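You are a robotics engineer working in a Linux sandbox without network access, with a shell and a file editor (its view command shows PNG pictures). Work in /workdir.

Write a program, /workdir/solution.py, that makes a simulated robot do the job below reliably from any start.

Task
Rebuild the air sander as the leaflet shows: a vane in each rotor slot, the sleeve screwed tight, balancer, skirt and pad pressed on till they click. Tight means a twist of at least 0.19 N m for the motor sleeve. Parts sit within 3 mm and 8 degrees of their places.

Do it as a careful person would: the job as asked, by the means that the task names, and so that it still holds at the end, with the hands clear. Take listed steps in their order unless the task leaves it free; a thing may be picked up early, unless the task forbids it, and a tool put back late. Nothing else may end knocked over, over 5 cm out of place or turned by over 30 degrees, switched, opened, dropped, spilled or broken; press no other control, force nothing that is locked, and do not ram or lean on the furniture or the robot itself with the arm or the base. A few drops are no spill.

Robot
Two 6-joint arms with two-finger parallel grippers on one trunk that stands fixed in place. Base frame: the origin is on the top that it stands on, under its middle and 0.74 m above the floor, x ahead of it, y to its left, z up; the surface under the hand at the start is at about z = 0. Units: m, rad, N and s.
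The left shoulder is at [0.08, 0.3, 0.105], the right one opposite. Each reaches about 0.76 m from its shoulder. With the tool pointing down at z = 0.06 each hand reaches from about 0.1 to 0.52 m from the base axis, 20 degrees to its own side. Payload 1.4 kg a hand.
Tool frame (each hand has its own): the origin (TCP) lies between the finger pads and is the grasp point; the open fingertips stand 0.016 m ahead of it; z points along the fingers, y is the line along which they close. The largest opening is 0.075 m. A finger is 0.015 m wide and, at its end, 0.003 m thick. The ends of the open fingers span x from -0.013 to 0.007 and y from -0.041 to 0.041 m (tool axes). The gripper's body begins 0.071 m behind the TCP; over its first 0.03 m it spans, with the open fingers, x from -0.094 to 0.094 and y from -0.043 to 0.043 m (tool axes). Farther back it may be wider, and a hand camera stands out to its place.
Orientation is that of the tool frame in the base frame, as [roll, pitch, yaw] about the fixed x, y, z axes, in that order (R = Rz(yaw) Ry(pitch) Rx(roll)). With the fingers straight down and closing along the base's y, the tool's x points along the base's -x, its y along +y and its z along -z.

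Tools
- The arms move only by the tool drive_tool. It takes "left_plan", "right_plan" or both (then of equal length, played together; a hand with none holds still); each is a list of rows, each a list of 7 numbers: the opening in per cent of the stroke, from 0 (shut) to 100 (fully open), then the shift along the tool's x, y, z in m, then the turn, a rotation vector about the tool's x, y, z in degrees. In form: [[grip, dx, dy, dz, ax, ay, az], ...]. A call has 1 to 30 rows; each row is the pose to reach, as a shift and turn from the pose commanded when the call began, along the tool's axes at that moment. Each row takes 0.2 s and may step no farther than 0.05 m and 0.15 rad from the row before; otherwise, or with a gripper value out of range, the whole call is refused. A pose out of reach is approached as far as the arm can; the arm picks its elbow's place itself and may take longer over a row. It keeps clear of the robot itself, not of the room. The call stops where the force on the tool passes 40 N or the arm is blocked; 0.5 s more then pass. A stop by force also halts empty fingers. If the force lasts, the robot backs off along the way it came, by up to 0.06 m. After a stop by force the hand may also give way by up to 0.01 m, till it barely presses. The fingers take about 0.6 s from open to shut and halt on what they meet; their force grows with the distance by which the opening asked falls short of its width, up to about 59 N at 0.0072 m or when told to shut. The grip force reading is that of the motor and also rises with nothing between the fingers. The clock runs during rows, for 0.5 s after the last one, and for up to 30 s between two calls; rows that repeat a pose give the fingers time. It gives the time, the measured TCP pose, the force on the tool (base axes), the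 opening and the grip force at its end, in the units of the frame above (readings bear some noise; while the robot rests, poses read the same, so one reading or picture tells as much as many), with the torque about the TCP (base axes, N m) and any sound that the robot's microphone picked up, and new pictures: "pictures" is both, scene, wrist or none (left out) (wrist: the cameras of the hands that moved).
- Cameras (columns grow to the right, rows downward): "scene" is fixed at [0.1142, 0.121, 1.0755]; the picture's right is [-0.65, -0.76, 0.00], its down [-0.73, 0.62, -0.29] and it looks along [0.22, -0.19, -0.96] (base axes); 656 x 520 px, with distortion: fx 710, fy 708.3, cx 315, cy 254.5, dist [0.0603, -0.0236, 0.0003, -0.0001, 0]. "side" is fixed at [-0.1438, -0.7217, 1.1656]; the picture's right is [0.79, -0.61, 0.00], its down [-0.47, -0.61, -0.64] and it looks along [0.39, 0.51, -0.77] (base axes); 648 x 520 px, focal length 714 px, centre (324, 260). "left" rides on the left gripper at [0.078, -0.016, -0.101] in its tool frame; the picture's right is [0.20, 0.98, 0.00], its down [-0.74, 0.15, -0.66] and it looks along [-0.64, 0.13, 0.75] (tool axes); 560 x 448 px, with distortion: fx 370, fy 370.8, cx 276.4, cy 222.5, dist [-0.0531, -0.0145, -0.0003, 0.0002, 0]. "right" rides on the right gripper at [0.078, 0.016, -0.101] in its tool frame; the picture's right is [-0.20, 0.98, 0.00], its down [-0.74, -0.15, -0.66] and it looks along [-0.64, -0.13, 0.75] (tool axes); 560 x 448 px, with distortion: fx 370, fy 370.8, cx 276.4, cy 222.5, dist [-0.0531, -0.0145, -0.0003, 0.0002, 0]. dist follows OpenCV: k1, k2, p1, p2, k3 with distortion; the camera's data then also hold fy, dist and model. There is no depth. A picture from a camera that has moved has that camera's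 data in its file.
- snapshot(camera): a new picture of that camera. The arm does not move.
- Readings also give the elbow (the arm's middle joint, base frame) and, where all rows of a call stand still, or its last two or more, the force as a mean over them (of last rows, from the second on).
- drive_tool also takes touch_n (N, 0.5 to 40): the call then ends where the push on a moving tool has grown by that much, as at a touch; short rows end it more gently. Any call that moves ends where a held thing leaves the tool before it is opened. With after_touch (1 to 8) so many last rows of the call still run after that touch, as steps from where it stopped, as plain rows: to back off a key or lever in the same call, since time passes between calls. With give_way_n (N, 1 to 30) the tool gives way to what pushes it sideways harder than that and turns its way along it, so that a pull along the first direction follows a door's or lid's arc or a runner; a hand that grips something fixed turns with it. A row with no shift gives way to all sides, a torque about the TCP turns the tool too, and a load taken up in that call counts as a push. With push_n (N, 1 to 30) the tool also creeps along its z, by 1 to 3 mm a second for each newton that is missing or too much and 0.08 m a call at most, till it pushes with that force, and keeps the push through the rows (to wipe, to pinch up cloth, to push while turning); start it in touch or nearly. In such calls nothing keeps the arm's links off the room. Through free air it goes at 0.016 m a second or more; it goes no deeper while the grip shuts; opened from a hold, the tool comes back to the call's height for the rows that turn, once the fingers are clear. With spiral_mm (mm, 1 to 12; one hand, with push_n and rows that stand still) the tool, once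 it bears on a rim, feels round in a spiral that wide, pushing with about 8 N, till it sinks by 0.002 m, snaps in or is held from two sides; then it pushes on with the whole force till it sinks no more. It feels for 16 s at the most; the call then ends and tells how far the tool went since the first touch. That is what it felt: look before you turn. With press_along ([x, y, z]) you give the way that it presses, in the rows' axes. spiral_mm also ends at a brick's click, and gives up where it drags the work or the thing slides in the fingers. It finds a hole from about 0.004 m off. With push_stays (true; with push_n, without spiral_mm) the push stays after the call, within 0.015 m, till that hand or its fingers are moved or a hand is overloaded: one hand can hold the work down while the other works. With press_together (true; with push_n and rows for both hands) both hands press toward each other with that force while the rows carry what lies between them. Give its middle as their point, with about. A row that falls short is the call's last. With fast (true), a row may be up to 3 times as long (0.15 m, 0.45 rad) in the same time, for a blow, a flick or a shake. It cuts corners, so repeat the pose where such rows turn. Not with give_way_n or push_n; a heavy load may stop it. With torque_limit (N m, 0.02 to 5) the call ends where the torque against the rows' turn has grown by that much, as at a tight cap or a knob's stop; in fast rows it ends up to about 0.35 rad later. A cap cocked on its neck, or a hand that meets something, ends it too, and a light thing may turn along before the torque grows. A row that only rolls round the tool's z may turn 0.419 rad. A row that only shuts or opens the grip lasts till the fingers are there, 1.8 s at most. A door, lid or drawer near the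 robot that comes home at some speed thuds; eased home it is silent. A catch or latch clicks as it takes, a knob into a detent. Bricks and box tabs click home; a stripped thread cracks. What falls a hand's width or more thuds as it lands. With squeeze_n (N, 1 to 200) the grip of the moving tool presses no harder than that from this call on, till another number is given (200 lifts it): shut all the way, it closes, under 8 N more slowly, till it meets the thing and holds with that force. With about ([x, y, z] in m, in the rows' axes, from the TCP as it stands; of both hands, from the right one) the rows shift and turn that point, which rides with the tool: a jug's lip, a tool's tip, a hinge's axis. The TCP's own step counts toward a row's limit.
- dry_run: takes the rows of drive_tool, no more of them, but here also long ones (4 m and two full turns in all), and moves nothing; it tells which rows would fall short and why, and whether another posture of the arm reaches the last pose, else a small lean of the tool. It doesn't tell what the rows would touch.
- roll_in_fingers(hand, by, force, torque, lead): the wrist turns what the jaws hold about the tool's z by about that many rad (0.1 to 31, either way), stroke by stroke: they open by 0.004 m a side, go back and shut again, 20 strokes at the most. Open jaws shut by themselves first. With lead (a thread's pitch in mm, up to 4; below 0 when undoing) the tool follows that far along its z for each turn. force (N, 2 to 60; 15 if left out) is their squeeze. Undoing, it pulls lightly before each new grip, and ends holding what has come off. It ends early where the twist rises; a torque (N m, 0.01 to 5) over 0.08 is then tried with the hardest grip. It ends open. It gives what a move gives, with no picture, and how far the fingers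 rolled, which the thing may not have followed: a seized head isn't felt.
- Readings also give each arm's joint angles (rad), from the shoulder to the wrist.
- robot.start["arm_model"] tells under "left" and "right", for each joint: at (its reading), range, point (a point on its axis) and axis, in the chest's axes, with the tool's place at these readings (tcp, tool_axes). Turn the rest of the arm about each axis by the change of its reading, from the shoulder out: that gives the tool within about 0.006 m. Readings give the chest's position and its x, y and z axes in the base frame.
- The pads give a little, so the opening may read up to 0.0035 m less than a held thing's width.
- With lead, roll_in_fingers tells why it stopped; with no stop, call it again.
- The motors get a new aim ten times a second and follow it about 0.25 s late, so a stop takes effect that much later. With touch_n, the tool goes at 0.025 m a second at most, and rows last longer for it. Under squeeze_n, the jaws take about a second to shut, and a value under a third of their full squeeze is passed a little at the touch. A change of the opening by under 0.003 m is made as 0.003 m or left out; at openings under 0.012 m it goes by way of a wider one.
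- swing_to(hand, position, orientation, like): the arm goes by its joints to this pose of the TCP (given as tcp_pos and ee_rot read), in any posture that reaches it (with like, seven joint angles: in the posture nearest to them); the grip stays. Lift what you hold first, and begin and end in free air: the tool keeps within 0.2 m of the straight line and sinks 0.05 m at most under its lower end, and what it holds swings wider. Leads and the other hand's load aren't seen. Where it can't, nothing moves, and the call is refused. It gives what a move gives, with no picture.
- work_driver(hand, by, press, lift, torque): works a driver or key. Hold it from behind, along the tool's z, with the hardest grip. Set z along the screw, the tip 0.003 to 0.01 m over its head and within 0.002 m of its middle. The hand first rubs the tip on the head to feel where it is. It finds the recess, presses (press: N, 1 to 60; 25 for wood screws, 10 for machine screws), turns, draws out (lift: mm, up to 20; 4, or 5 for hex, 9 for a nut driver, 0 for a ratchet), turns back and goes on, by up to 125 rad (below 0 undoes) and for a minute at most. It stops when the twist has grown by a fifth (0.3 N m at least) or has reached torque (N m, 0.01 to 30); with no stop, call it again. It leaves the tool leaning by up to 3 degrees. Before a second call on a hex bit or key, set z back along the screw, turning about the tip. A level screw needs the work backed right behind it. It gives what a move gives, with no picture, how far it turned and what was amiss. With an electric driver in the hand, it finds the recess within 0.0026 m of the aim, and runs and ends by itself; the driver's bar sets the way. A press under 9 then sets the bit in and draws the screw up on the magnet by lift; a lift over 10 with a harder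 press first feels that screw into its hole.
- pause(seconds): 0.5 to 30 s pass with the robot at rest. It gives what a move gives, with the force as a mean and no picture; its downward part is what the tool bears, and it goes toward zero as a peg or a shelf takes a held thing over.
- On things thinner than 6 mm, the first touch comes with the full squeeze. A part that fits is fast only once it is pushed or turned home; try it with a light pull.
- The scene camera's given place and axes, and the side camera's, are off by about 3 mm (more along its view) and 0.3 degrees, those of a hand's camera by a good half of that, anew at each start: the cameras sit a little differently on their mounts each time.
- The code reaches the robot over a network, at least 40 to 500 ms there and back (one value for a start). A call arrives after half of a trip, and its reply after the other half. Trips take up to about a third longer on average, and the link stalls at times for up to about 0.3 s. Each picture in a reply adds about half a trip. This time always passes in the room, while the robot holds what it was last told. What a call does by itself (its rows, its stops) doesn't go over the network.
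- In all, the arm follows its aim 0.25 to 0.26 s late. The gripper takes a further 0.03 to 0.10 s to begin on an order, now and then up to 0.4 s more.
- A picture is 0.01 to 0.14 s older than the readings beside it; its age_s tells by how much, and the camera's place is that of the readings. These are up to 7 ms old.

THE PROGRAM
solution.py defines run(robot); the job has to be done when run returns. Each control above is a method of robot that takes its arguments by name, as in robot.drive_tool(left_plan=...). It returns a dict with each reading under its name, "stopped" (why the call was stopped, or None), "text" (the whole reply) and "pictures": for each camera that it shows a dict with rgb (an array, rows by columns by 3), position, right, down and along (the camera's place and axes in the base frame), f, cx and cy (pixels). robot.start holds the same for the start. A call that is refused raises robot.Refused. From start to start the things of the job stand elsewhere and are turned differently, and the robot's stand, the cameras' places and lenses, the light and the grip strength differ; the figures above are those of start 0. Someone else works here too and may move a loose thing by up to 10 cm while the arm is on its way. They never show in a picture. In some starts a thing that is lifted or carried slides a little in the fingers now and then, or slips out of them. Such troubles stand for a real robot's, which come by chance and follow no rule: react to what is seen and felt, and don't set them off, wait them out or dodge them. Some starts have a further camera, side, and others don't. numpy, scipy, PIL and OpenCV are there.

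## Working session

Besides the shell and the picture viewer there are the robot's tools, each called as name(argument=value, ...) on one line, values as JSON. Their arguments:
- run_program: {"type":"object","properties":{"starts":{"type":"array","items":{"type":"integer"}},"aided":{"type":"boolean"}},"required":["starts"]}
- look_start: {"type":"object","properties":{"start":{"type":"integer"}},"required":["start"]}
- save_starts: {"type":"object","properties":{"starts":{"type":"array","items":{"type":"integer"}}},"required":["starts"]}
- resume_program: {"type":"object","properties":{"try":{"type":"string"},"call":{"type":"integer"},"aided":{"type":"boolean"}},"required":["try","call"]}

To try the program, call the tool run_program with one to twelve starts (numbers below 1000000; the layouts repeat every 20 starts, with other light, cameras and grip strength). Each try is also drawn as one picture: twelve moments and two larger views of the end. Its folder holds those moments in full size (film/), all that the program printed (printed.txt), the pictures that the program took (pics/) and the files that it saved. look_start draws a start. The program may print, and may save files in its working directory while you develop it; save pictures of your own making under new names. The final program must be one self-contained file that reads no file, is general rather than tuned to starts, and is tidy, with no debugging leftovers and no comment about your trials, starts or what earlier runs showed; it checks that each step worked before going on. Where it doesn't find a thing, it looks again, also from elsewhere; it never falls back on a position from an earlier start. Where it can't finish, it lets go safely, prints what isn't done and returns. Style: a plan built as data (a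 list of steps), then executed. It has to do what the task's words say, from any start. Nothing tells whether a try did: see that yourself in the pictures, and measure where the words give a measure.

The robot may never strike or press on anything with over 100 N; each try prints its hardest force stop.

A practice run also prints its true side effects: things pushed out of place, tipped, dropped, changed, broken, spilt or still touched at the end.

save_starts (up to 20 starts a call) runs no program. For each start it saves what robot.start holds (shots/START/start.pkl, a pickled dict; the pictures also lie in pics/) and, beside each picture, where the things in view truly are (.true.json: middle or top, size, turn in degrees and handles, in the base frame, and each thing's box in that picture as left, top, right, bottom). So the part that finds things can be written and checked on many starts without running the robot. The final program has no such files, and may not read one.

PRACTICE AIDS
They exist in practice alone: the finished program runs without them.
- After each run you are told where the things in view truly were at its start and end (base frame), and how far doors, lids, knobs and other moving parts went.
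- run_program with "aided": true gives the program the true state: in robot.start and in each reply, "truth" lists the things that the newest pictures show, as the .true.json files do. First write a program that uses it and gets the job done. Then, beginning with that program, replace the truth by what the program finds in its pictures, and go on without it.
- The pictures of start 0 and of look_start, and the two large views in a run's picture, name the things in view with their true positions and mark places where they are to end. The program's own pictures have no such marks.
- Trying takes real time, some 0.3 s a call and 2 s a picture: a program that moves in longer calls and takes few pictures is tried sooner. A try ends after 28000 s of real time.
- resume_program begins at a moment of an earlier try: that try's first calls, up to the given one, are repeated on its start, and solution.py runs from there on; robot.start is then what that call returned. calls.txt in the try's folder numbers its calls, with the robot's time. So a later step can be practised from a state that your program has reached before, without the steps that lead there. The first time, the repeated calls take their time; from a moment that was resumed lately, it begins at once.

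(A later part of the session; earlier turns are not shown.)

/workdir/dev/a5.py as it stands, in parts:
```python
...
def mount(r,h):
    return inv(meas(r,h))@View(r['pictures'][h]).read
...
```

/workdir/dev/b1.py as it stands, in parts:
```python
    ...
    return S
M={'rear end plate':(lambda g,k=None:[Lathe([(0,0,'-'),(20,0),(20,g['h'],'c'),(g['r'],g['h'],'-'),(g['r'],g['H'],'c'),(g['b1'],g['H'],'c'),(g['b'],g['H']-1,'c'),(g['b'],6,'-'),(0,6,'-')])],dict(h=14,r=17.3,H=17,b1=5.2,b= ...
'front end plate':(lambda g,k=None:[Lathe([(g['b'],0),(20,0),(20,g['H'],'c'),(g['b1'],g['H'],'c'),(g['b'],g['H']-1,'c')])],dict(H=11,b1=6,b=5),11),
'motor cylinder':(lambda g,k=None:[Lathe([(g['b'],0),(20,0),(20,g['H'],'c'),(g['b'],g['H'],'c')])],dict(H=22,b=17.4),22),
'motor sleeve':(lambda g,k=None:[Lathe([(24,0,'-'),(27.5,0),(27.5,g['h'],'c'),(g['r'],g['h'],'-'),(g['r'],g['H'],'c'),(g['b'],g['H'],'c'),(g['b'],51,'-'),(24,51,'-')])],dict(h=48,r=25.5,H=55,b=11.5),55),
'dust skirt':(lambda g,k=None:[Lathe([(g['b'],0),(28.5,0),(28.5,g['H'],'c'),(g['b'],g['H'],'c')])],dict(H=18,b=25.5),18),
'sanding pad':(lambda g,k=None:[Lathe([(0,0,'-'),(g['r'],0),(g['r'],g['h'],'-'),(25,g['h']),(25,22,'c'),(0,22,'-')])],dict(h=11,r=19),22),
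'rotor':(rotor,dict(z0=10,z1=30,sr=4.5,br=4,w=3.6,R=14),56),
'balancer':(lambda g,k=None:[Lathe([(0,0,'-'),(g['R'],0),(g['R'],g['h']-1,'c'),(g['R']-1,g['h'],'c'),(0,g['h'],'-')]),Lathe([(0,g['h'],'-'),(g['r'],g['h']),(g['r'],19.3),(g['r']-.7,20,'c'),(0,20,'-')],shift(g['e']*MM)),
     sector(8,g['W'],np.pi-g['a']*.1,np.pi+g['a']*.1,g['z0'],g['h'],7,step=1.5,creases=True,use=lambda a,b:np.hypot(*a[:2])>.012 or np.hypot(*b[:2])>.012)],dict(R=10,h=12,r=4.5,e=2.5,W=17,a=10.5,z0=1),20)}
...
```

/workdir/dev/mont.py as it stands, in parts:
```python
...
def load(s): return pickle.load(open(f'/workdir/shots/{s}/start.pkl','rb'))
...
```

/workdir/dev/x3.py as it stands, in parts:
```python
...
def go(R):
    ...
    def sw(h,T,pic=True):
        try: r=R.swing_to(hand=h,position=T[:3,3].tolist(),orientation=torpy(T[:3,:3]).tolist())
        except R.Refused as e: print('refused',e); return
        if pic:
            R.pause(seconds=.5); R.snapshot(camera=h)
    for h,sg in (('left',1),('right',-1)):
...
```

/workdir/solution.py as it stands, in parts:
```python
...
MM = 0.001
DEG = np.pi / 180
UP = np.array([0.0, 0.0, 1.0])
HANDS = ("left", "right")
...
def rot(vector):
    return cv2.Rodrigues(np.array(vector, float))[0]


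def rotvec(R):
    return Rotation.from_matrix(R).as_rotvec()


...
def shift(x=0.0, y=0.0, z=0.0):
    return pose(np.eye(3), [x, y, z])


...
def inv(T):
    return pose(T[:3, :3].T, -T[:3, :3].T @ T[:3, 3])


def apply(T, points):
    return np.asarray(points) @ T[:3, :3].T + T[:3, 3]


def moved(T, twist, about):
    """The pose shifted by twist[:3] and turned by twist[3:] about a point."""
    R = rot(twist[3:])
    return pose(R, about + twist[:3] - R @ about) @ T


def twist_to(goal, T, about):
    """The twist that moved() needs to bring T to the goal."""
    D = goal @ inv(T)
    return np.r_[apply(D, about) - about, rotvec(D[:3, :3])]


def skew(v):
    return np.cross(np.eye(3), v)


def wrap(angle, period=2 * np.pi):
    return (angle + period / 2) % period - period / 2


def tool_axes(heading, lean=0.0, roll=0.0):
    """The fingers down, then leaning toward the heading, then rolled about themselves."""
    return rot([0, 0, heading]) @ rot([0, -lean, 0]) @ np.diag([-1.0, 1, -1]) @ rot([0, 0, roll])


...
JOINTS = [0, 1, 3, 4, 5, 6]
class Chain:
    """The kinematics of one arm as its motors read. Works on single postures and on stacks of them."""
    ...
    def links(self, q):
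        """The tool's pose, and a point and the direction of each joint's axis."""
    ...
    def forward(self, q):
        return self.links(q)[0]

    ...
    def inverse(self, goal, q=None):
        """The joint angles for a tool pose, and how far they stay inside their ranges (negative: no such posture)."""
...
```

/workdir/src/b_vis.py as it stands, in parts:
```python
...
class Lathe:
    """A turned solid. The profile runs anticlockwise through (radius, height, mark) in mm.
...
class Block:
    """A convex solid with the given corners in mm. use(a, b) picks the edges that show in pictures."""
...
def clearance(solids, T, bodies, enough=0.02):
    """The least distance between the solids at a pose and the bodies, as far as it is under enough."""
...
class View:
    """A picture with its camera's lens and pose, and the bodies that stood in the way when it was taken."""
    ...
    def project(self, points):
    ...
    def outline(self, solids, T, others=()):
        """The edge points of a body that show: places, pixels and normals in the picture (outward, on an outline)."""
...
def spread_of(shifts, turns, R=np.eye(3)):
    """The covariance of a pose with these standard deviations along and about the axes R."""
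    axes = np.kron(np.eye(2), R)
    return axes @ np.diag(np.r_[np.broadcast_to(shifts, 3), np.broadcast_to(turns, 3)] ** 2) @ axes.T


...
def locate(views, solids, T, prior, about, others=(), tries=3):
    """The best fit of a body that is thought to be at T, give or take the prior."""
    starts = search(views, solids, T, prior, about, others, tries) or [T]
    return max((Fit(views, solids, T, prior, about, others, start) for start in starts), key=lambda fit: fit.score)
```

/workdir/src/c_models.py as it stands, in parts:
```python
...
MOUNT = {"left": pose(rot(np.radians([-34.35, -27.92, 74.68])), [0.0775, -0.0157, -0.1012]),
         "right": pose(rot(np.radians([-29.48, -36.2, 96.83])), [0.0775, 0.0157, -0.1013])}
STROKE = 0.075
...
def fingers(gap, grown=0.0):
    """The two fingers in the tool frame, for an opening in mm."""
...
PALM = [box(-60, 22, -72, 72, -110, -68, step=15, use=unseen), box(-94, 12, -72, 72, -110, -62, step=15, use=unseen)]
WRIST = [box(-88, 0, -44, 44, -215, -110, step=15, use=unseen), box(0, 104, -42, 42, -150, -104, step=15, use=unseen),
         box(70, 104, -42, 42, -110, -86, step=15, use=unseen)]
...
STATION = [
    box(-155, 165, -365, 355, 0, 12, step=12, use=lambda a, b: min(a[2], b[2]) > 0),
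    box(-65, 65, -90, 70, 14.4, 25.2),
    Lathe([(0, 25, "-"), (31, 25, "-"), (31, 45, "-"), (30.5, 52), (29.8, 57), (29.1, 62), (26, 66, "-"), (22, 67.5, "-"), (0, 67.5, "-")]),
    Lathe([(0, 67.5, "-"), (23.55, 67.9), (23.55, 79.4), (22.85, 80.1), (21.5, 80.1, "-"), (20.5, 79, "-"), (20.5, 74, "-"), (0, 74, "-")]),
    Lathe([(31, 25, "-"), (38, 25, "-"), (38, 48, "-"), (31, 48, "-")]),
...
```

```bash
cd /workdir/src; cat >> c_models.py <<'E'
ROOM = [box(-900, 900, -1200, 1200, -50, 0, step=999, use=unseen),
        Block([(x, y, z) for x, z in ((168, 0), (420, 0), (420, 275), (345, 275)) for y in (-330, 330)], 999, use=unseen)]

SLOTS = 5
SLOT_PITCH = 2 * np.pi / SLOTS


def sector(inner, outer, z0, z1, **options):
    """A slice of a disc with the given (radius, angle) corners inside and outside."""
    return Block([(r * np.cos(a), r * np.sin(a), z) for r, a in inner + outer for z in (z0, z1)], 1.5, True, **options)


def rotor_solids():
    def shows(a, b):
        return a[2] == b[2] or abs(wrap(np.arctan2(a[1], a[0]), SLOT_PITCH)) < 0.2

    half = np.arcsin(1.9 / 14)
    lobes = [sector([(3.2, a + SLOT_PITCH / 2)], [(14, a + b) for b in np.linspace(half, SLOT_PITCH - half, 5)], 10, 30, use=shows)
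             for a in np.arange(SLOTS) * SLOT_PITCH]
    return lobes + [Lathe([(0, 0, "-"), (4, 0), (4.8, 0.8), (4.8, 10, "-"), (4.9, 30), (4.9, 55.2, "c"), (4.1, 56), (0, 56, "-")])]


def balancer_solids():
    def shows(a, b):
        return max(np.hypot(*a[:2]), np.hypot(*b[:2])) > 12

    weight = sector([(9, np.pi - 1.05), (9, np.pi + 1.05)], [(16.5, np.pi + a) for a in np.linspace(-1.05, 1.05, 7)], 0.5, 12, use=shows)
    return [Lathe([(5, 0, "-"), (10, 0), (10, 11, "c"), (9, 12), (0, 12, "-"), (0, 9, "-"), (5, 9, "-")]), weight,
            Lathe([(0, 12, "-"), (4.8, 12), (4.8, 19.2, "c"), (4, 20), (0, 20, "-")], shift(2.5 * MM))]


SHAPES = {
    "rear plate": [Lathe([(0, 0, "-"), (20, 0), (20, 15, "c"), (16.8, 15, "-"), (16.8, 17, "c"), (5.8, 17), (5.1, 16.2), (5.1, 6, "-"), (0, 6, "-")])],
    "rotor": rotor_solids(),
    "cylinder": [Lathe([(17.4, 0), (20, 0), (20, 22, "c"), (17.4, 22, "c")])],
    "vane": [box(-5, 5, -1.5, 1.5, 0, 20, step=1.0, creases=True)],
    "front plate": [Lathe([(5.3, 0), (20, 0), (20, 11, "c"), (6.2, 11), (5.3, 10.2)])],
    "sleeve": [Lathe([(24, 0, "-"), (27.5, 0), (27.5, 47.5, "c"), (25, 47.5, "-"), (25, 55), (11.5, 55, "c"), (11.5, 52, "-"), (24, 52, "-")])],
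    "balancer": balancer_solids(),
    "skirt": [Lathe([(25.1, 0), (28.5, 0), (28.5, 17.5, "c"), (25.1, 17.5, "c")])],
    "pad": [Lathe([(5, 0, "-"), (17.5, 0), (17.5, 11.6, "-"), (25, 11.6), (25, 22, "c"), (0, 22, "-"), (0, 8, "-"), (5, 8, "-")])]}


E
cat > e_arm.py <<'E'
STIFFNESS = np.array([80.0, 80, 80, 5, 5, 5])
LAG = np.array([[7.5, 16, 13, 17, 14.5, 16], [-7.5, -19, -19, -17, -14.5, -16]]) * 1e-3
SLACK = np.array([3, 1, 1, 1, 2, 1]) * 1e-3
JITTER = np.array([3.5, 2.5, 2.5, 2.2, 2.2, 2.2]) * 1e-3
ROW_SHIFT, ROW_TURN, ROWS = 0.047, 0.14, 30


class Failed(Exception):
    """A step, or one try at it, did not work."""


class Arm:
    """One arm: what its motors aim at, how they lag, and what the pictures have shown of its true pose."""

    def __init__(self, cell, hand):
        self.cell, self.hand, self.chain = cell, hand, Chain(cell.robot.start, hand)
        self.side = 1 if hand == "left" else -1
        self.q = self.aim = None
        self.lag, self.slack = LAG.copy(), np.zeros(6)
        self.base, self.tip, self.local, self.mount = np.eye(4), np.eye(4), np.eye(4), MOUNT[hand]
        self.offset, self.play = np.zeros(6), -np.array([3, 0, 0, 0, 2, 1]) * 1e-3
        self.cov = np.diag(np.r_[[0.02] * 6, [0.003] * 6, [0.005] * 3, [0.05] * 3, [0.005] * 3, [0.01] * 3] ** 2)
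        self.opening, self.gap, self.load, self.hold = STROKE, STROKE, None, None

    def read(self, reply):
        R = Rotation.from_euler("xyz", reply[self.hand + "_ee_rot"]).as_matrix()
        q, _ = self.chain.inverse(pose(R, reply[self.hand + "_tcp_pos"]), np.array(reply[self.hand + "_joint angles"])[JOINTS])
        if self.q is not None:
            step = q - self.q
            self.slack = np.clip(self.slack + np.where(np.abs(step) > 0.002, step, 0) / SLACK, -1, 1)
        self.q, self.gap = q, reply[self.hand + "_finger_gap"]

    # Where the tool truly is, in the station's frame.

    def model(self, q):
        return self.base @ self.chain.forward(q + self.offset + self.play * self.slack) @ self.tip

    def pose(self, q=None):
        return self.local @ self.model(self.q if q is None else q)

    def posture(self, T, near=None):
        """The joint readings at which the tool has a pose, and their margin to the joints' ends."""
        extra = self.offset + self.play * self.slack
        q, margin = self.chain.inverse(inv(self.local @ self.base) @ T @ inv(self.tip), None if near is None else near + extra)
        return q - extra, np.where(margin > -9, self.chain.margin(q - extra), margin)

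    def jacobian(self, point, q=None):
        q = self.q if q is None else q
        _, J = self.chain.jacobian(q + self.offset, apply(inv(self.base), point))
        return np.kron(np.eye(2), self.base[:3, :3]) @ J

    @property
    def foot(self):
        return apply(self.base, self.chain.point[0])

    def heading(self, point):
        return np.arctan2(*(point - self.foot)[1::-1])

    def camera(self):
        """The camera's pose by the model, its covariance, and how it changes with the model's numbers."""
        T = self.model(self.q)
        eye = apply(T, self.mount[:3, 3])
        J, lever = self.jacobian(eye), [np.block([[np.eye(3), -skew(eye - p)], [np.zeros((3, 3)), np.eye(3)]]) for p in (T[:3, 3], self.foot)]
        slopes = np.hstack([J, J * self.slack, lever[0] @ np.kron(np.eye(2), T[:3, :3]), lever[1]])
        return T @ self.mount, slopes @ self.cov @ slopes.T + spread_of(0.6 * MM, 0.0025), slopes

    def learn(self, seen, cov):
        """Takes in the camera's pose as a picture shows it."""
        T, prior, slopes = self.camera()
        gain = self.cov @ slopes.T @ np.linalg.inv(prior)
        change = gain @ twist_to(seen, T, T[:3, 3])
        self.cov = self.cov - gain @ (prior - cov) @ gain.T
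        self.offset, self.play = self.offset + change[:6], self.play + change[6:12]
        self.tip = self.tip @ pose(rot(change[15:18]), change[12:15])
        self.base = moved(self.base, change[18:], self.foot)
        self.local = seen @ inv(self.model(self.q) @ self.mount)

    # What the arm takes up.

    def bodies(self, q=None, grown=0.0):
        T = self.pose(q)
        return [(fingers(round(max(self.gap, 0) / MM * 2) / 2, grown) + PALM + WRIST, T)]

    def limbs(self, q=None):
        """Points along the arm from the elbow to the palm."""
        q = self.q if q is None else q
        T, points, _ = self.chain.links(q + self.offset)
        line = apply(self.base, np.r_[points[2:5], [apply(T, [-0.03, 0, -0.13])]])
        return np.concatenate([np.linspace(a, b, 5) for a, b in zip(line, line[1:])])

    # Moving.

    def send(self, aims, **options):
        """Has the motors aim at these postures one row after another."""
        steps = [self.aim]
        for aim in np.clip(aims, *self.chain.range.T):
            a, b = self.chain.forward(np.array([steps[-1], aim]))
            size = max(np.linalg.norm(b[:3, 3] - a[:3, 3]) / ROW_SHIFT, np.linalg.norm(rotvec(a[:3, :3].T @ b[:3, :3])) / ROW_TURN)
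            steps += list(np.linspace(steps[-1], aim, 2 if size < 1 else int(size * 1.1) + 2)[1:])
        for first in range(1, len(steps), ROWS):
            chunk = np.array(steps[first:first + ROWS])
            rows = inv(self.chain.forward(self.aim)) @ self.chain.forward(chunk)
            plan = np.c_[np.full(len(rows), self.opening / STROKE * 100), rows[:, :3, 3], rotvec(rows[:, :3, :3]) / DEG]
            reply = self.cell.call("drive_tool", pictures="none", **{self.hand + "_plan": plan.tolist()}, **options)
            self.aim = chunk[-1]
            if reply["stopped"]:
                self.swing(self.q)
                raise Failed(f"the {self.hand} arm was stopped: {reply['stopped']}")

    def swing(self, q):
        T = self.chain.forward(q)
        self.cell.call("swing_to", hand=self.hand, position=T[:3, 3].tolist(), orientation=Rotation.from_matrix(T[:3, :3]).as_euler("xyz").tolist())
        self.aim = q

    def follow(self, path, wait=2, preload=0.0, free=True):
        """Moves through the postures, aiming ahead of each joint by its friction. preload adds to the aim."""
        path, start = np.array(path), self.q
        aims, lead = [], np.tile(self.lag.mean(0), (1, 1))[0]
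        for step, q, extra in zip(np.diff(np.r_[[start], path], axis=0), path, np.zeros(path.shape) + preload):
            lead = np.where(step > 1e-4, self.lag[0], np.where(step < -1e-4, self.lag[1], lead))
            aims.append(q + lead + extra)
        self.send(aims + aims[-1:] * wait)
        if free:
            for way, lags in zip((1, -1), self.lag):
                ran = (lead == lags) & (way * (self.q - start) > 0.006)
                lags += 0.25 * ran * np.clip(path[-1] - self.q, -0.006, 0.006)
            self.lag = np.clip(self.lag, LAG - 0.009, LAG + 0.009)

    def line(self, goal, step=0.012, start=None):
        """The postures along a straight line to a pose."""
        T, near = self.pose(start), self.q if start is None else start
        twist = twist_to(goal, T, T[:3, 3])
        n = int(max(np.linalg.norm(twist[:3]) / step, np.linalg.norm(twist[3:]) / 0.1)) + 1
        path, margin = self.posture(np.array([moved(T, twist * (k + 1) / n, T[:3, 3]) for k in range(n)]), near)
        if margin.min() < -0.02:
            raise Failed(f"the {self.hand} arm cannot reach there")
        return path

    def slide(self, goal, step=0.012):
        self.follow(self.line(goal, step))

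    def best_step(self, twist, point, weights):
        """The joint step for a small twist of a point. Each joint that moves adds jitter, so few are used."""
        J, wanted = weights @ self.jacobian(point), weights @ twist
        best = wanted @ wanted, np.zeros(6)
        for choice in range(1, 64):
            used = [j for j in range(6) if choice >> j & 1]
            step = np.zeros(6)
            step[used] = np.linalg.solve(J[:, used].T @ J[:, used] + 30 * np.eye(len(used)), J[:, used].T @ wanted)
            cost = ((J @ step - wanted) ** 2).sum() + ((J[:, used] * JITTER[used]) ** 2).sum() * 0.5
            if cost < best[0] and self.chain.margin(self.q + step) > 0:
                best = cost, step
        return best[1]

    def settle(self, goal, point, spread, tries=5):
        """Nudges the tool until it is at the goal within the spread, a covariance about the point."""
        weights = np.linalg.cholesky(np.linalg.inv(spread)).T
        for _ in range(tries):
            twist = twist_to(goal, self.pose(), point)
            step = self.best_step(twist, point, weights)
            if np.linalg.norm(weights @ twist) < 1 or not step.any():
                break
            self.follow([self.q + step])

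    def set_opening(self, opening, squeeze=None):
        self.opening = opening
        self.send([self.q + self.lag.mean(0)] * 2, **({} if squeeze is None else {"squeeze_n": squeeze}))


E
cat > f_cell.py <<'E'
# ---------------------------------------------------------------- the cell: looking and getting about

class Part:
    """A part of the sander and what is known of it."""

    def __init__(self, kind):
        self.kind, self.solids = kind, SHAPES[kind]
        self.height = max(s.cloud[:, 2].max() for s in self.solids)
        self.T, self.seated = None, False

    def middle(self, T=None):
        return apply(self.T if T is None else T, [0, 0, self.height / 2])


class Cell:
    """The robot, the station and the parts. Poses are in the station's frame: on the table under the sander's axis."""

    def __init__(self, robot):
        self.robot = robot
        self.arms = [Arm(self, hand) for hand in HANDS]
        self.parts = [Part(kind) for kind in SHAPES for _ in range(SLOTS if kind == "vane" else 1)]
        self.sounds = []
        for arm in self.arms:
            arm.read(robot.start)

    def call(self, name, **arguments):
        try:
            reply = getattr(self.robot, name)(**arguments)
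        except self.robot.Refused as refusal:
            raise Failed(f"{name} was refused: {refusal}") from None
        dbg.called(self, name, arguments, reply)  #D
        if "time" in reply:
            for arm in self.arms:
                arm.read(reply)
        return reply

    def other(self, arm):
        return self.arms[arm is self.arms[0]]

    def part(self, kind):
        return next(part for part in self.parts if part.kind == kind)

    def things(self, *leave_out):
        """The parts that rest somewhere, as bodies."""
        held = [arm.load for arm in self.arms]
        return [(p.solids, p.T) for p in self.parts if p.T is not None and p not in held and p not in leave_out]

    def carried(self, *leave_out):
        return [(arm.load.solids, arm.pose() @ arm.hold) for arm in self.arms if arm.load and arm.load not in leave_out]

    def obstacles(self, *leave_out):
        return [(STATION + ROOM, np.eye(4))] + self.things(*leave_out)

    def find_mount(self, arm, picture):
        """Corrects the camera's place on the hand from the fingers in its picture."""
        view = View(picture)
        view.T, view.screens = MOUNT[arm.hand], [(PALM, np.eye(4))]
        fit = locate([view], fingers(round(arm.gap / MM, 1)), np.eye(4), spread_of(1.7 * MM, 0.003), view.eye)
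        arm.mount = inv(fit.T) @ MOUNT[arm.hand]

    def look(self, arm):
        """A picture from the hand, with the camera's pose taken from the station in it."""
        view = View(self.call("snapshot", camera=arm.hand)["pictures"][arm.hand])
        hands = self.other(arm).bodies(grown=2.0)
        for _ in range(3):
            view.T, prior, _ = arm.camera()
            own = [(fingers(round(max(arm.gap, 0) / MM * 2) / 2, 0.7) + PALM, view.T @ inv(arm.mount))]
            view.screens = own + hands
            fit = locate([view], STATION, np.eye(4), prior, view.eye, self.things() + self.carried(), tries=2)
            rough = np.trace(prior[3:, 3:]) > 0.02 ** 2
            if fit.quality < 0.42 or fit.count < (150 if rough else 40):
                arm.local = np.eye(4)
                break
            arm.learn(inv(fit.T) @ view.T, fit.cov + (prior * 0.02 if rough else 0))
            if not rough:
                break
        view.T = arm.pose() @ arm.mount
        view.screens = [(own[0][0], arm.pose())] + hands
        view.arm, view.quality = arm, fit.quality
        dbg.looked(self, view, fit, prior)  #D
        return view

    def room_for(self, arm, q, bodies, enough):
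        """How far the hand and its load stay from the bodies at a posture."""
        (solids, T), = arm.bodies(q)
        room = clearance(solids, T, bodies, enough)
        return clearance(arm.load.solids, T @ arm.hold, bodies, room) if arm.load else room

    def apart(self, arm, q, other_q=None):
        """How much room is left between the arms beyond what the robot keeps by itself."""
        other = self.other(arm)
        limbs = np.linalg.norm(arm.limbs(q)[:, None] - other.limbs(other_q), axis=2).min() - 0.12
        return min(limbs, clearance(*arm.bodies(q)[0], other.bodies(other_q), 0.05) - 0.02)

    def raised(self, arm, q, height):
        q = q.copy()
        for _ in range(4):
            q[1:3] += np.linalg.lstsq(arm.jacobian(arm.pose(q)[:3, 3], q)[:3, 1:3], UP * height / 4, rcond=None)[0]
        return np.clip(q, *(arm.chain.range + [0.04, -0.04]).T)

    def way(self, arm, goal, alone=False):
        """Postures that lead to the goal clear of everything, or None."""
        bodies = self.obstacles()
        ends = [arm.q, goal]
        rooms = [min(self.room_for(arm, q, bodies, 0.015), 0.015) - 0.001 for q in ends]
        places, tops = [arm.pose(q)[:3, 3] for q in ends], [arm.pose(q)[2, 3] for q in ends]
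        gaps = min([0] + [self.apart(arm, q) - 0.002 for q in ends[:1]])
        for level in (None, 0.0, 0.03, 0.06, 0.1, 0.14):
            via = [] if level is None else [self.raised(arm, q, min(tops) + 0.03 + level - z) if z < min(tops) + 0.03 + level else q for q, z in zip(ends, tops)]
            corners, path = [arm.q] + via + [goal], []
            for a, b in zip(corners, corners[1:]):
                size = max(np.linalg.norm(arm.pose(a)[:3, 3] - arm.pose(b)[:3, 3]) / 0.011, np.abs(b - a).max() / 0.04)
                path += list(np.linspace(a, b, int(size) + 2)[1:]) if size > 0 else []
            for q in path:
                place = arm.pose(q)[:3, 3]
                wanted = min(0.014, *[room + 0.15 * np.linalg.norm(place - p) for room, p in zip(rooms, places)])
                if self.room_for(arm, q, bodies, wanted) < wanted or not alone and self.apart(arm, q) < gaps:
                    break
            else:
                return path[1:-1:3] + path[-3:-2] + [goal] if False else path[:-2][::-3][::-1] + path[-1:]
        return None

    def travel(self, arm, goal):
        """Takes the arm to a posture. The other arm makes way if it has to."""
        path = self.way(arm, goal)
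        if path is None and self.way(arm, goal, alone=True) is not None:
            other = self.other(arm)
            path = self.way(other, self.parking(other))
            if path is not None:
                other.follow(path, wait=0)
                path = self.way(arm, goal)
        if path is None:
            raise Failed(f"no free way for the {arm.hand} arm")
        arm.follow(path)

    def parking(self, arm):
        way = arm.heading(np.zeros(3)) * 0 + arm.side * 0.15
        return arm.posture(pose(tool_axes(way, 0.45), arm.foot * [1, 1, 0] + [0.27, arm.side * 0.02, 0.2]))[0]


E
cat > ../dev/dbg.py <<'E'
import pickle, time, os
class Dbg:
    def __init__(s): s.n=0; s.truth={}; s.t0=time.time(); s.log=[]; s.pic=0; s.sim=0; s.last=None; s.f=None
    def say(s,*a):
        if s.f is None: s.f=open('log.txt','w')
        print(f'[{s.n} {s.sim:.0f}s]',*[np.round(x,2) if isinstance(x,(np.ndarray,float)) else x for x in a],file=s.f,flush=True)
    def called(s,cell,name,k,r):
        s.n+=1; s.sim=r.get('time',s.sim); s.last=r
        if 'truth' in r and name=='snapshot':
            s.truth={}
            for t in r['truth']: s.truth.setdefault(t['name'],[]).append(t)
        extra=[l for l in r['text'].split('\n') if not l.startswith(('time','left','right','chest'))] if name!='snapshot' else []
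        if extra or r.get('stopped'): s.say('  !',name,r.get('stopped'),extra)
    def looked(s,cell,view,fit,prior):
        a=view.arm; view.n=s.n
        s.say(f'  look {a.hand} q={fit.quality:.2f} n={fit.count} d=',twist_to(fit.T,np.eye(4),np.zeros(3)+[0,0,.08])*1e3)
        s.log.append(dict(n=s.n,hand=a.hand,T=view.T,tool=a.pose(),gap=a.gap,q=a.q,quality=fit.quality,truth=s.truth,other=(cell.other(a).pose(),cell.other(a).gap),
            parts=[(p.kind,p.T,p.seated) for p in cell.parts],load=[(b.load.kind,b.pose()@b.hold) for b in cell.arms if b.load]))
    def show(s,view,things,tag,centre=None,half=.045,size=330):
        centre=things[0][1][:3,3] if centre is None else centre
        u=view.project(centre); r=int(np.clip(half*370/np.linalg.norm(centre-view.eye),20,220)); h,w=view.rgb.shape[:2]
        x0=int(np.clip(u[0]-r,0,w-2*r)); y0=int(np.clip(u[1]-r,0,h-2*r)); f=size/(2*r)
        im=cv2.resize(view.rgb[y0:y0+2*r,x0:x0+2*r],(size,size),interpolation=cv2.INTER_CUBIC)
        for i,(so,T) in enumerate(things):
            p,uv,n=view.outline(so,T,[t for j,t in enumerate(things) if j!=i])
            for u in uv:
                c=((u-[x0,y0]+.5)*f-.5)*16
                cv2.circle(im,(int(c[0]),int(c[1])),13,[(0,255,0),(255,0,255),(0,255,255),(255,255,0)][min(i,3)],-1,cv2.LINE_AA,4)
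        im=im[::-1,::-1,::-1].copy(); cv2.putText(im,f'{view.n} {view.arm.hand[0]} {tag}',(3,14),0,.45,(255,255,255),1,cv2.LINE_AA)
        s.pic+=1; cv2.imwrite(f'o_{view.n:04d}_{s.pic:03d}.jpg',im,[1,92])
    def dump(s): pickle.dump(s.log,open('log.pkl','wb'))
dbg=Dbg()
np.set_printoptions(precision=2,suppress=True,linewidth=200)
TRUE={'rear plate':'rear end plate','rotor':'rotor','cylinder':'motor cylinder','vane':'vane','front plate':'front end plate','sleeve':'motor sleeve','balancer':'balancer','skirt':'dust skirt','pad':'sanding pad'}
E
cat > ../dev/x6.py <<'E'
def begin(cell):
    R=cell.robot; tr={}
    for t in R.start['truth']: tr.setdefault(t['name'],[]).append(t)
    c=tr['sander work board'][0]['centre']; S=shift(c[0]-.005,c[1]+.005); dbg.S=S
    for arm in cell.arms:
        arm.base=inv(S); cell.find_mount(arm,R.start['pictures'][arm.hand])
        arm.swing(cell.parking(arm))
    for arm in cell.arms:
        h=arm.heading(np.zeros(3))
        for dh,lean,back,z in ((0,20,.05,.17),(.6,15,.03,.15),(-.6,30,.08,.14),(0,5,.1,.12)):
            a=h+dh*arm.side
            cell.travel(arm,arm.posture(pose(tool_axes(a,lean*DEG),[-back*np.cos(a),-back*np.sin(a),z]))[0]); cell.look(arm)
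        cell.travel(arm,cell.parking(arm))
    cell.call('snapshot',camera='scene')
    for k,v in dbg.truth.items(): tr[k]=v if len(v)>=len(tr.get(k,[])) else tr[k]
    for p in cell.parts:
        if tr.get(TRUE[p.kind]):
            t=tr[TRUE[p.kind]].pop(); p.T=inv(S)@pose(rot([0,0,t['yaw']*DEG]),t['centre'])@shift(z=-p.height/2); p.tilt=t['tilt']
def run(robot):
    try: go(Cell(robot))
    finally: dbg.dump()
def go(cell):
    begin(cell)
    # touch the base plate's top with shut fingers
    for arm in cell.arms:
      h=arm.heading(np.zeros(3)); P=np.array([-.045,.045 if arm.side>0 else -.065,.0252])
      for lean in (0,30):
        arm.set_opening(0)
        Rm=tool_axes(arm.heading(P)*0,lean*DEG); T=pose(Rm,P+UP*.008-Rm@[.0084,0,.0112])
        cell.travel(arm,arm.posture(shift(z=.04)@T)[0]); arm.slide(T); v=cell.look(arm)
        arm.settle(T,T[:3,3],spread_of(.001,.02)); q0=arm.q.copy(); T0=arm.pose()
        for d in range(2,22,2):
            q=arm.posture(shift(z=-d*MM)@T0,q0)[0]; arm.send([q+np.where(q>q0,*arm.lag)]*2)
            dbg.say(arm.hand,lean,d,'corners',(apply(arm.pose(),[[.0084,0,.0112],[-.0044,0,.0112]])-P).ravel()*1e3,'lag',(arm.aim-arm.q)*1e3,dbg.last[arm.hand+'_ft_force'])
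        cell.look(arm); dbg.say('seen',(apply(arm.pose(),[[.0084,0,.0112],[-.0044,0,.0112]])-P).ravel()*1e3)
        q0=arm.q.copy(); C=apply(arm.pose(),[.0084,0,.0112]); J=arm.jacobian(C); dbg.say('J',J[2]*1e3)
        for F in (5,10,15,20,25,20,10,5):
            arm.send([q0+arm.lag.mean(0)-J[2]*F/STIFFNESS]*4)
            dbg.say(F,'corner',(apply(arm.pose(),[.0084,0,.0112])-P)*1e3,'dq',(arm.q-q0)*1e3,dbg.last[arm.hand+'_ft_force'],dbg.last[arm.hand+'_torque'])
            if F==25: cell.look(arm); dbg.say('seen',(apply(arm.pose(),[.0084,0,.0112])-P)*1e3)
        arm.slide(shift(z=.04)@arm.pose())
      arm.set_opening(STROKE); cell.travel(arm,cell.parking(arm))
    for p in cell.parts:
        if p.T is None or p.kind=='vane' and p is not cell.part('vane'): continue
        c=p.middle(); arm=min(cell.arms,key=lambda a:np.linalg.norm(a.foot-c))
        for dh,lean,back,z in ((0,0,0,.03),(.9,20,0.01,.03),(-.9,20,0.01,.03),(0,40,.02,.035)):
            a=arm.heading(c)+dh; q,m=arm.posture(pose(tool_axes(a,lean*DEG),c+[-back*np.cos(a),-back*np.sin(a),z+p.height/2]))
            if m<.03 or cell.room_for(arm,q,cell.obstacles(),.008)<.008: continue
            try: cell.travel(arm,q)
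            except Failed as e: dbg.say(e); continue
            v=cell.look(arm); dbg.log[-1]['tag']=p.kind
            f=locate([v],p.solids,p.T,spread_of(.002,[.02+p.tilt*DEG*.7]*2+[.03]),c,cell.things(p)); dbg.say(p.kind,f.quality,twist_to(f.T,p.T,c)*1e3); dbg.show(v,[(p.solids,f.T)],p.kind,c,.035)
    print('real',time.time()-dbg.t0)
E
cat > ../dev/mk <<'E'
#!/bin/bash
cd /workdir; cat src/[a-z]_*.py dev/dbg.py dev/$1 > solution.py; python3 -m py_compile solution.py
E
chmod +x ../dev/mk; ../dev/mk x6.py
```

```text
(no output)
```

run_program(starts=[0,3,9], aided=true)

```text
start 0: the program ran to its end; ended at 301 s after 210 calls; force stops 0; side effects: none; picture: runs/008_start0/film.png
truly, at the start (base frame, m): rear end plate middle [0.256, -0.159, 0.021], turned -102.0 degrees; rotor middle [0.5, -0.097, 0.04], turned 109.0 degrees; motor cylinder middle [0.331, 0.326, 0.023], turned -84.0 degrees; vane middle [0.465, 0.28, 0.022], turned -90.0 degrees; vane middle [0.465, 0.242, 0.022], turned -90.0 degrees; vane middle [0.465, 0.204, 0.022], turned -90.0 degrees; vane middle [0.465, 0.166, 0.022], turned -90.0 degrees; vane middle [0.465, 0.128, 0.022], turned -90.0 degrees; front end plate middle [0.235, -0.007, 0.018], turned -140.0 degrees; motor sleeve middle [0.481, 0.01, 0.039], turned -32.0 degrees; balancer middle [0.368, -0.244, 0.022], turned 132.0 degrees; dust skirt middle [0.376, -0.388, 0.019], turned 117.0 degrees; sanding pad middle [0.484, -0.369, 0.023], turned 1.0 degrees; clamped sander body middle [0.36, -0.027, 0.046], turned -90.0 degrees; sander work board middle [0.365, -0.02, 0.012], turned -90.0 degrees; leaflet middle [0.646, 0.005, 0.133], turned -91.0 degrees
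truly, at the end (base frame, m): rear end plate middle [0.256, -0.159, 0.021], turned -102.0 degrees; rotor middle [0.5, -0.097, 0.04], turned 109.0 degrees; motor cylinder middle [0.331, 0.326, 0.023], turned -84.0 degrees; vane middle [0.465, 0.28, 0.022], turned -90.0 degrees; vane middle [0.465, 0.242, 0.022], turned -90.0 degrees; vane middle [0.465, 0.204, 0.022], turned -90.0 degrees; vane middle [0.465, 0.166, 0.022], turned -90.0 degrees; front end plate middle [0.235, -0.007, 0.018], turned -139.0 degrees; motor sleeve middle [0.481, 0.01, 0.039], turned -32.0 degrees; balancer middle [0.368, -0.244, 0.022], turned 132.0 degrees; dust skirt middle [0.376, -0.388, 0.019], turned 117.0 degrees; sanding pad middle [0.484, -0.369, 0.023], turned 1.0 degrees; clamped sander body middle [0.36, -0.027, 0.046], turned -90.0 degrees; sander work board middle [0.365, -0.02, 0.012], turned -90.0 degrees; leaflet middle [0.646, 0.005, 0.133], turned -91.0 degrees
real 680.1153616905212

start 3: the program ran to its end; ended at 222 s after 170 calls; force stops 0; side effects: sander body is still touched; picture: runs/008_start3/film.png
truly, at the start (base frame, m): rear end plate middle [0.239, 0.19, 0.021], turned 38.0 degrees; rotor middle [0.415, 0.003, 0.04], turned -168.0 degrees; motor cylinder middle [0.359, 0.262, 0.023], turned 65.0 degrees; vane middle [0.415, 0.28, 0.022], turned -90.0 degrees; vane middle [0.415, 0.242, 0.022], turned -90.0 degrees; vane middle [0.415, 0.204, 0.022], turned -90.0 degrees; vane middle [0.415, 0.166, 0.022], turned -90.0 degrees; vane middle [0.415, 0.128, 0.022], turned -90.0 degrees; front end plate middle [0.179, -0.073, 0.018], turned 127.0 degrees; motor sleeve middle [0.422, -0.179, 0.039], turned 146.0 degrees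; balancer middle [0.344, -0.436, 0.01], turned -112.0 degrees; dust skirt middle [0.473, -0.285, 0.021], turned 136.0 degrees; sanding pad middle [0.375, -0.28, 0.023], turned 36.0 degrees; clamped sander body middle [0.31, -0.027, 0.046], turned -90.0 degrees; sander work board middle [0.315, -0.02, 0.012], turned -90.0 degrees; leaflet middle [0.587, -0.02, 0.133], turned -90.0 degrees
truly, at the end (base frame, m): rear end plate middle [0.239, 0.19, 0.021], turned 38.0 degrees; rotor middle [0.415, 0.003, 0.04], turned -168.0 degrees; motor cylinder middle [0.359, 0.262, 0.023], turned 65.0 degrees; vane middle [0.415, 0.28, 0.022], turned -90.0 degrees; vane middle [0.415, 0.242, 0.022], turned -90.0 degrees; vane middle [0.415, 0.204, 0.022], turned -90.0 degrees; vane middle [0.415, 0.166, 0.022], turned -90.0 degrees; vane middle [0.415, 0.128, 0.022], turned -90.0 degrees; front end plate middle [0.179, -0.073, 0.018], turned 127.0 degrees; motor sleeve middle [0.422, -0.179, 0.039], turned 146.0 degrees; balancer middle [0.344, -0.436, 0.01], turned -112.0 degrees; dust skirt middle [0.473, -0.285, 0.021], turned 136.0 degrees; sanding pad middle [0.375, -0.28, 0.023], turned 36.0 degrees; clamped sander body middle [0.311, -0.028, 0.046], turned -90.0 degrees; sander work board middle [0.315, -0.02, 0.012], turned -90.0 degrees; leaflet middle [0.587, -0.02, 0.133], turned -90.0 degrees
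real 590.7821288108826

start 9: the program ran to its end; ended at 335 s after 208 calls; force stops 0; side effects: none; picture: runs/008_start9/film.png
truly, at the start (base frame, m): rear end plate middle [0.244, -0.046, 0.021], turned -69.0 degrees; rotor middle [0.329, 0.266, 0.026], turned 88.0 degrees; motor cylinder middle [0.387, 0.384, 0.023], turned 62.0 degrees; vane middle [0.465, 0.38, 0.022], turned -90.0 degrees; vane middle [0.465, 0.342, 0.022], turned -90.0 degrees; vane middle [0.465, 0.304, 0.022], turned -90.0 degrees; vane middle [0.465, 0.266, 0.022], turned -90.0 degrees; vane middle [0.465, 0.228, 0.022], turned -90.0 degrees; front end plate middle [0.292, -0.174, 0.018], turned -66.0 degrees; motor sleeve middle [0.486, -0.093, 0.039], turned -155.0 degrees; balancer middle [0.314, -0.292, 0.016], turned 24.0 degrees; dust skirt middle [0.388, -0.287, 0.019], turned 103.0 degrees; sanding pad middle [0.482, -0.274, 0.023], turned 83.0 degrees; clamped sander body middle [0.36, 0.073, 0.046], turned -90.0 degrees; sander work board middle [0.365, 0.08, 0.012], turned -90.0 degrees; leaflet middle [0.638, 0.022, 0.133], turned -90.0 degrees
truly, at the end (base frame, m): rear end plate middle [0.244, -0.046, 0.021], turned -69.0 degrees; rotor middle [0.33, 0.266, 0.026], turned 88.0 degrees; motor cylinder middle [0.387, 0.384, 0.023], turned 62.0 degrees; vane middle [0.465, 0.38, 0.022], turned -90.0 degrees; vane middle [0.465, 0.342, 0.022], turned -90.0 degrees; vane middle [0.465, 0.304, 0.022], turned -90.0 degrees; vane middle [0.465, 0.266, 0.022], turned -90.0 degrees; vane middle [0.465, 0.228, 0.022], turned -90.0 degrees; front end plate middle [0.347, -0.146, 0.018], turned -67.0 degrees; motor sleeve middle [0.486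, -0.093, 0.039], turned -155.0 degrees; balancer middle [0.315, -0.292, 0.016], turned 26.0 degrees; dust skirt middle [0.388, -0.288, 0.019], turned 103.0 degrees; sanding pad middle [0.482, -0.274, 0.023], turned 83.0 degrees; sander work board middle [0.365, 0.08, 0.012], turned -90.0 degrees; clamped sander body middle [0.36, 0.073, 0.046], turned -90.0 degrees; leaflet middle [0.638, 0.022, 0.133], turned -90.0 degrees
real 732.7304491996765
```

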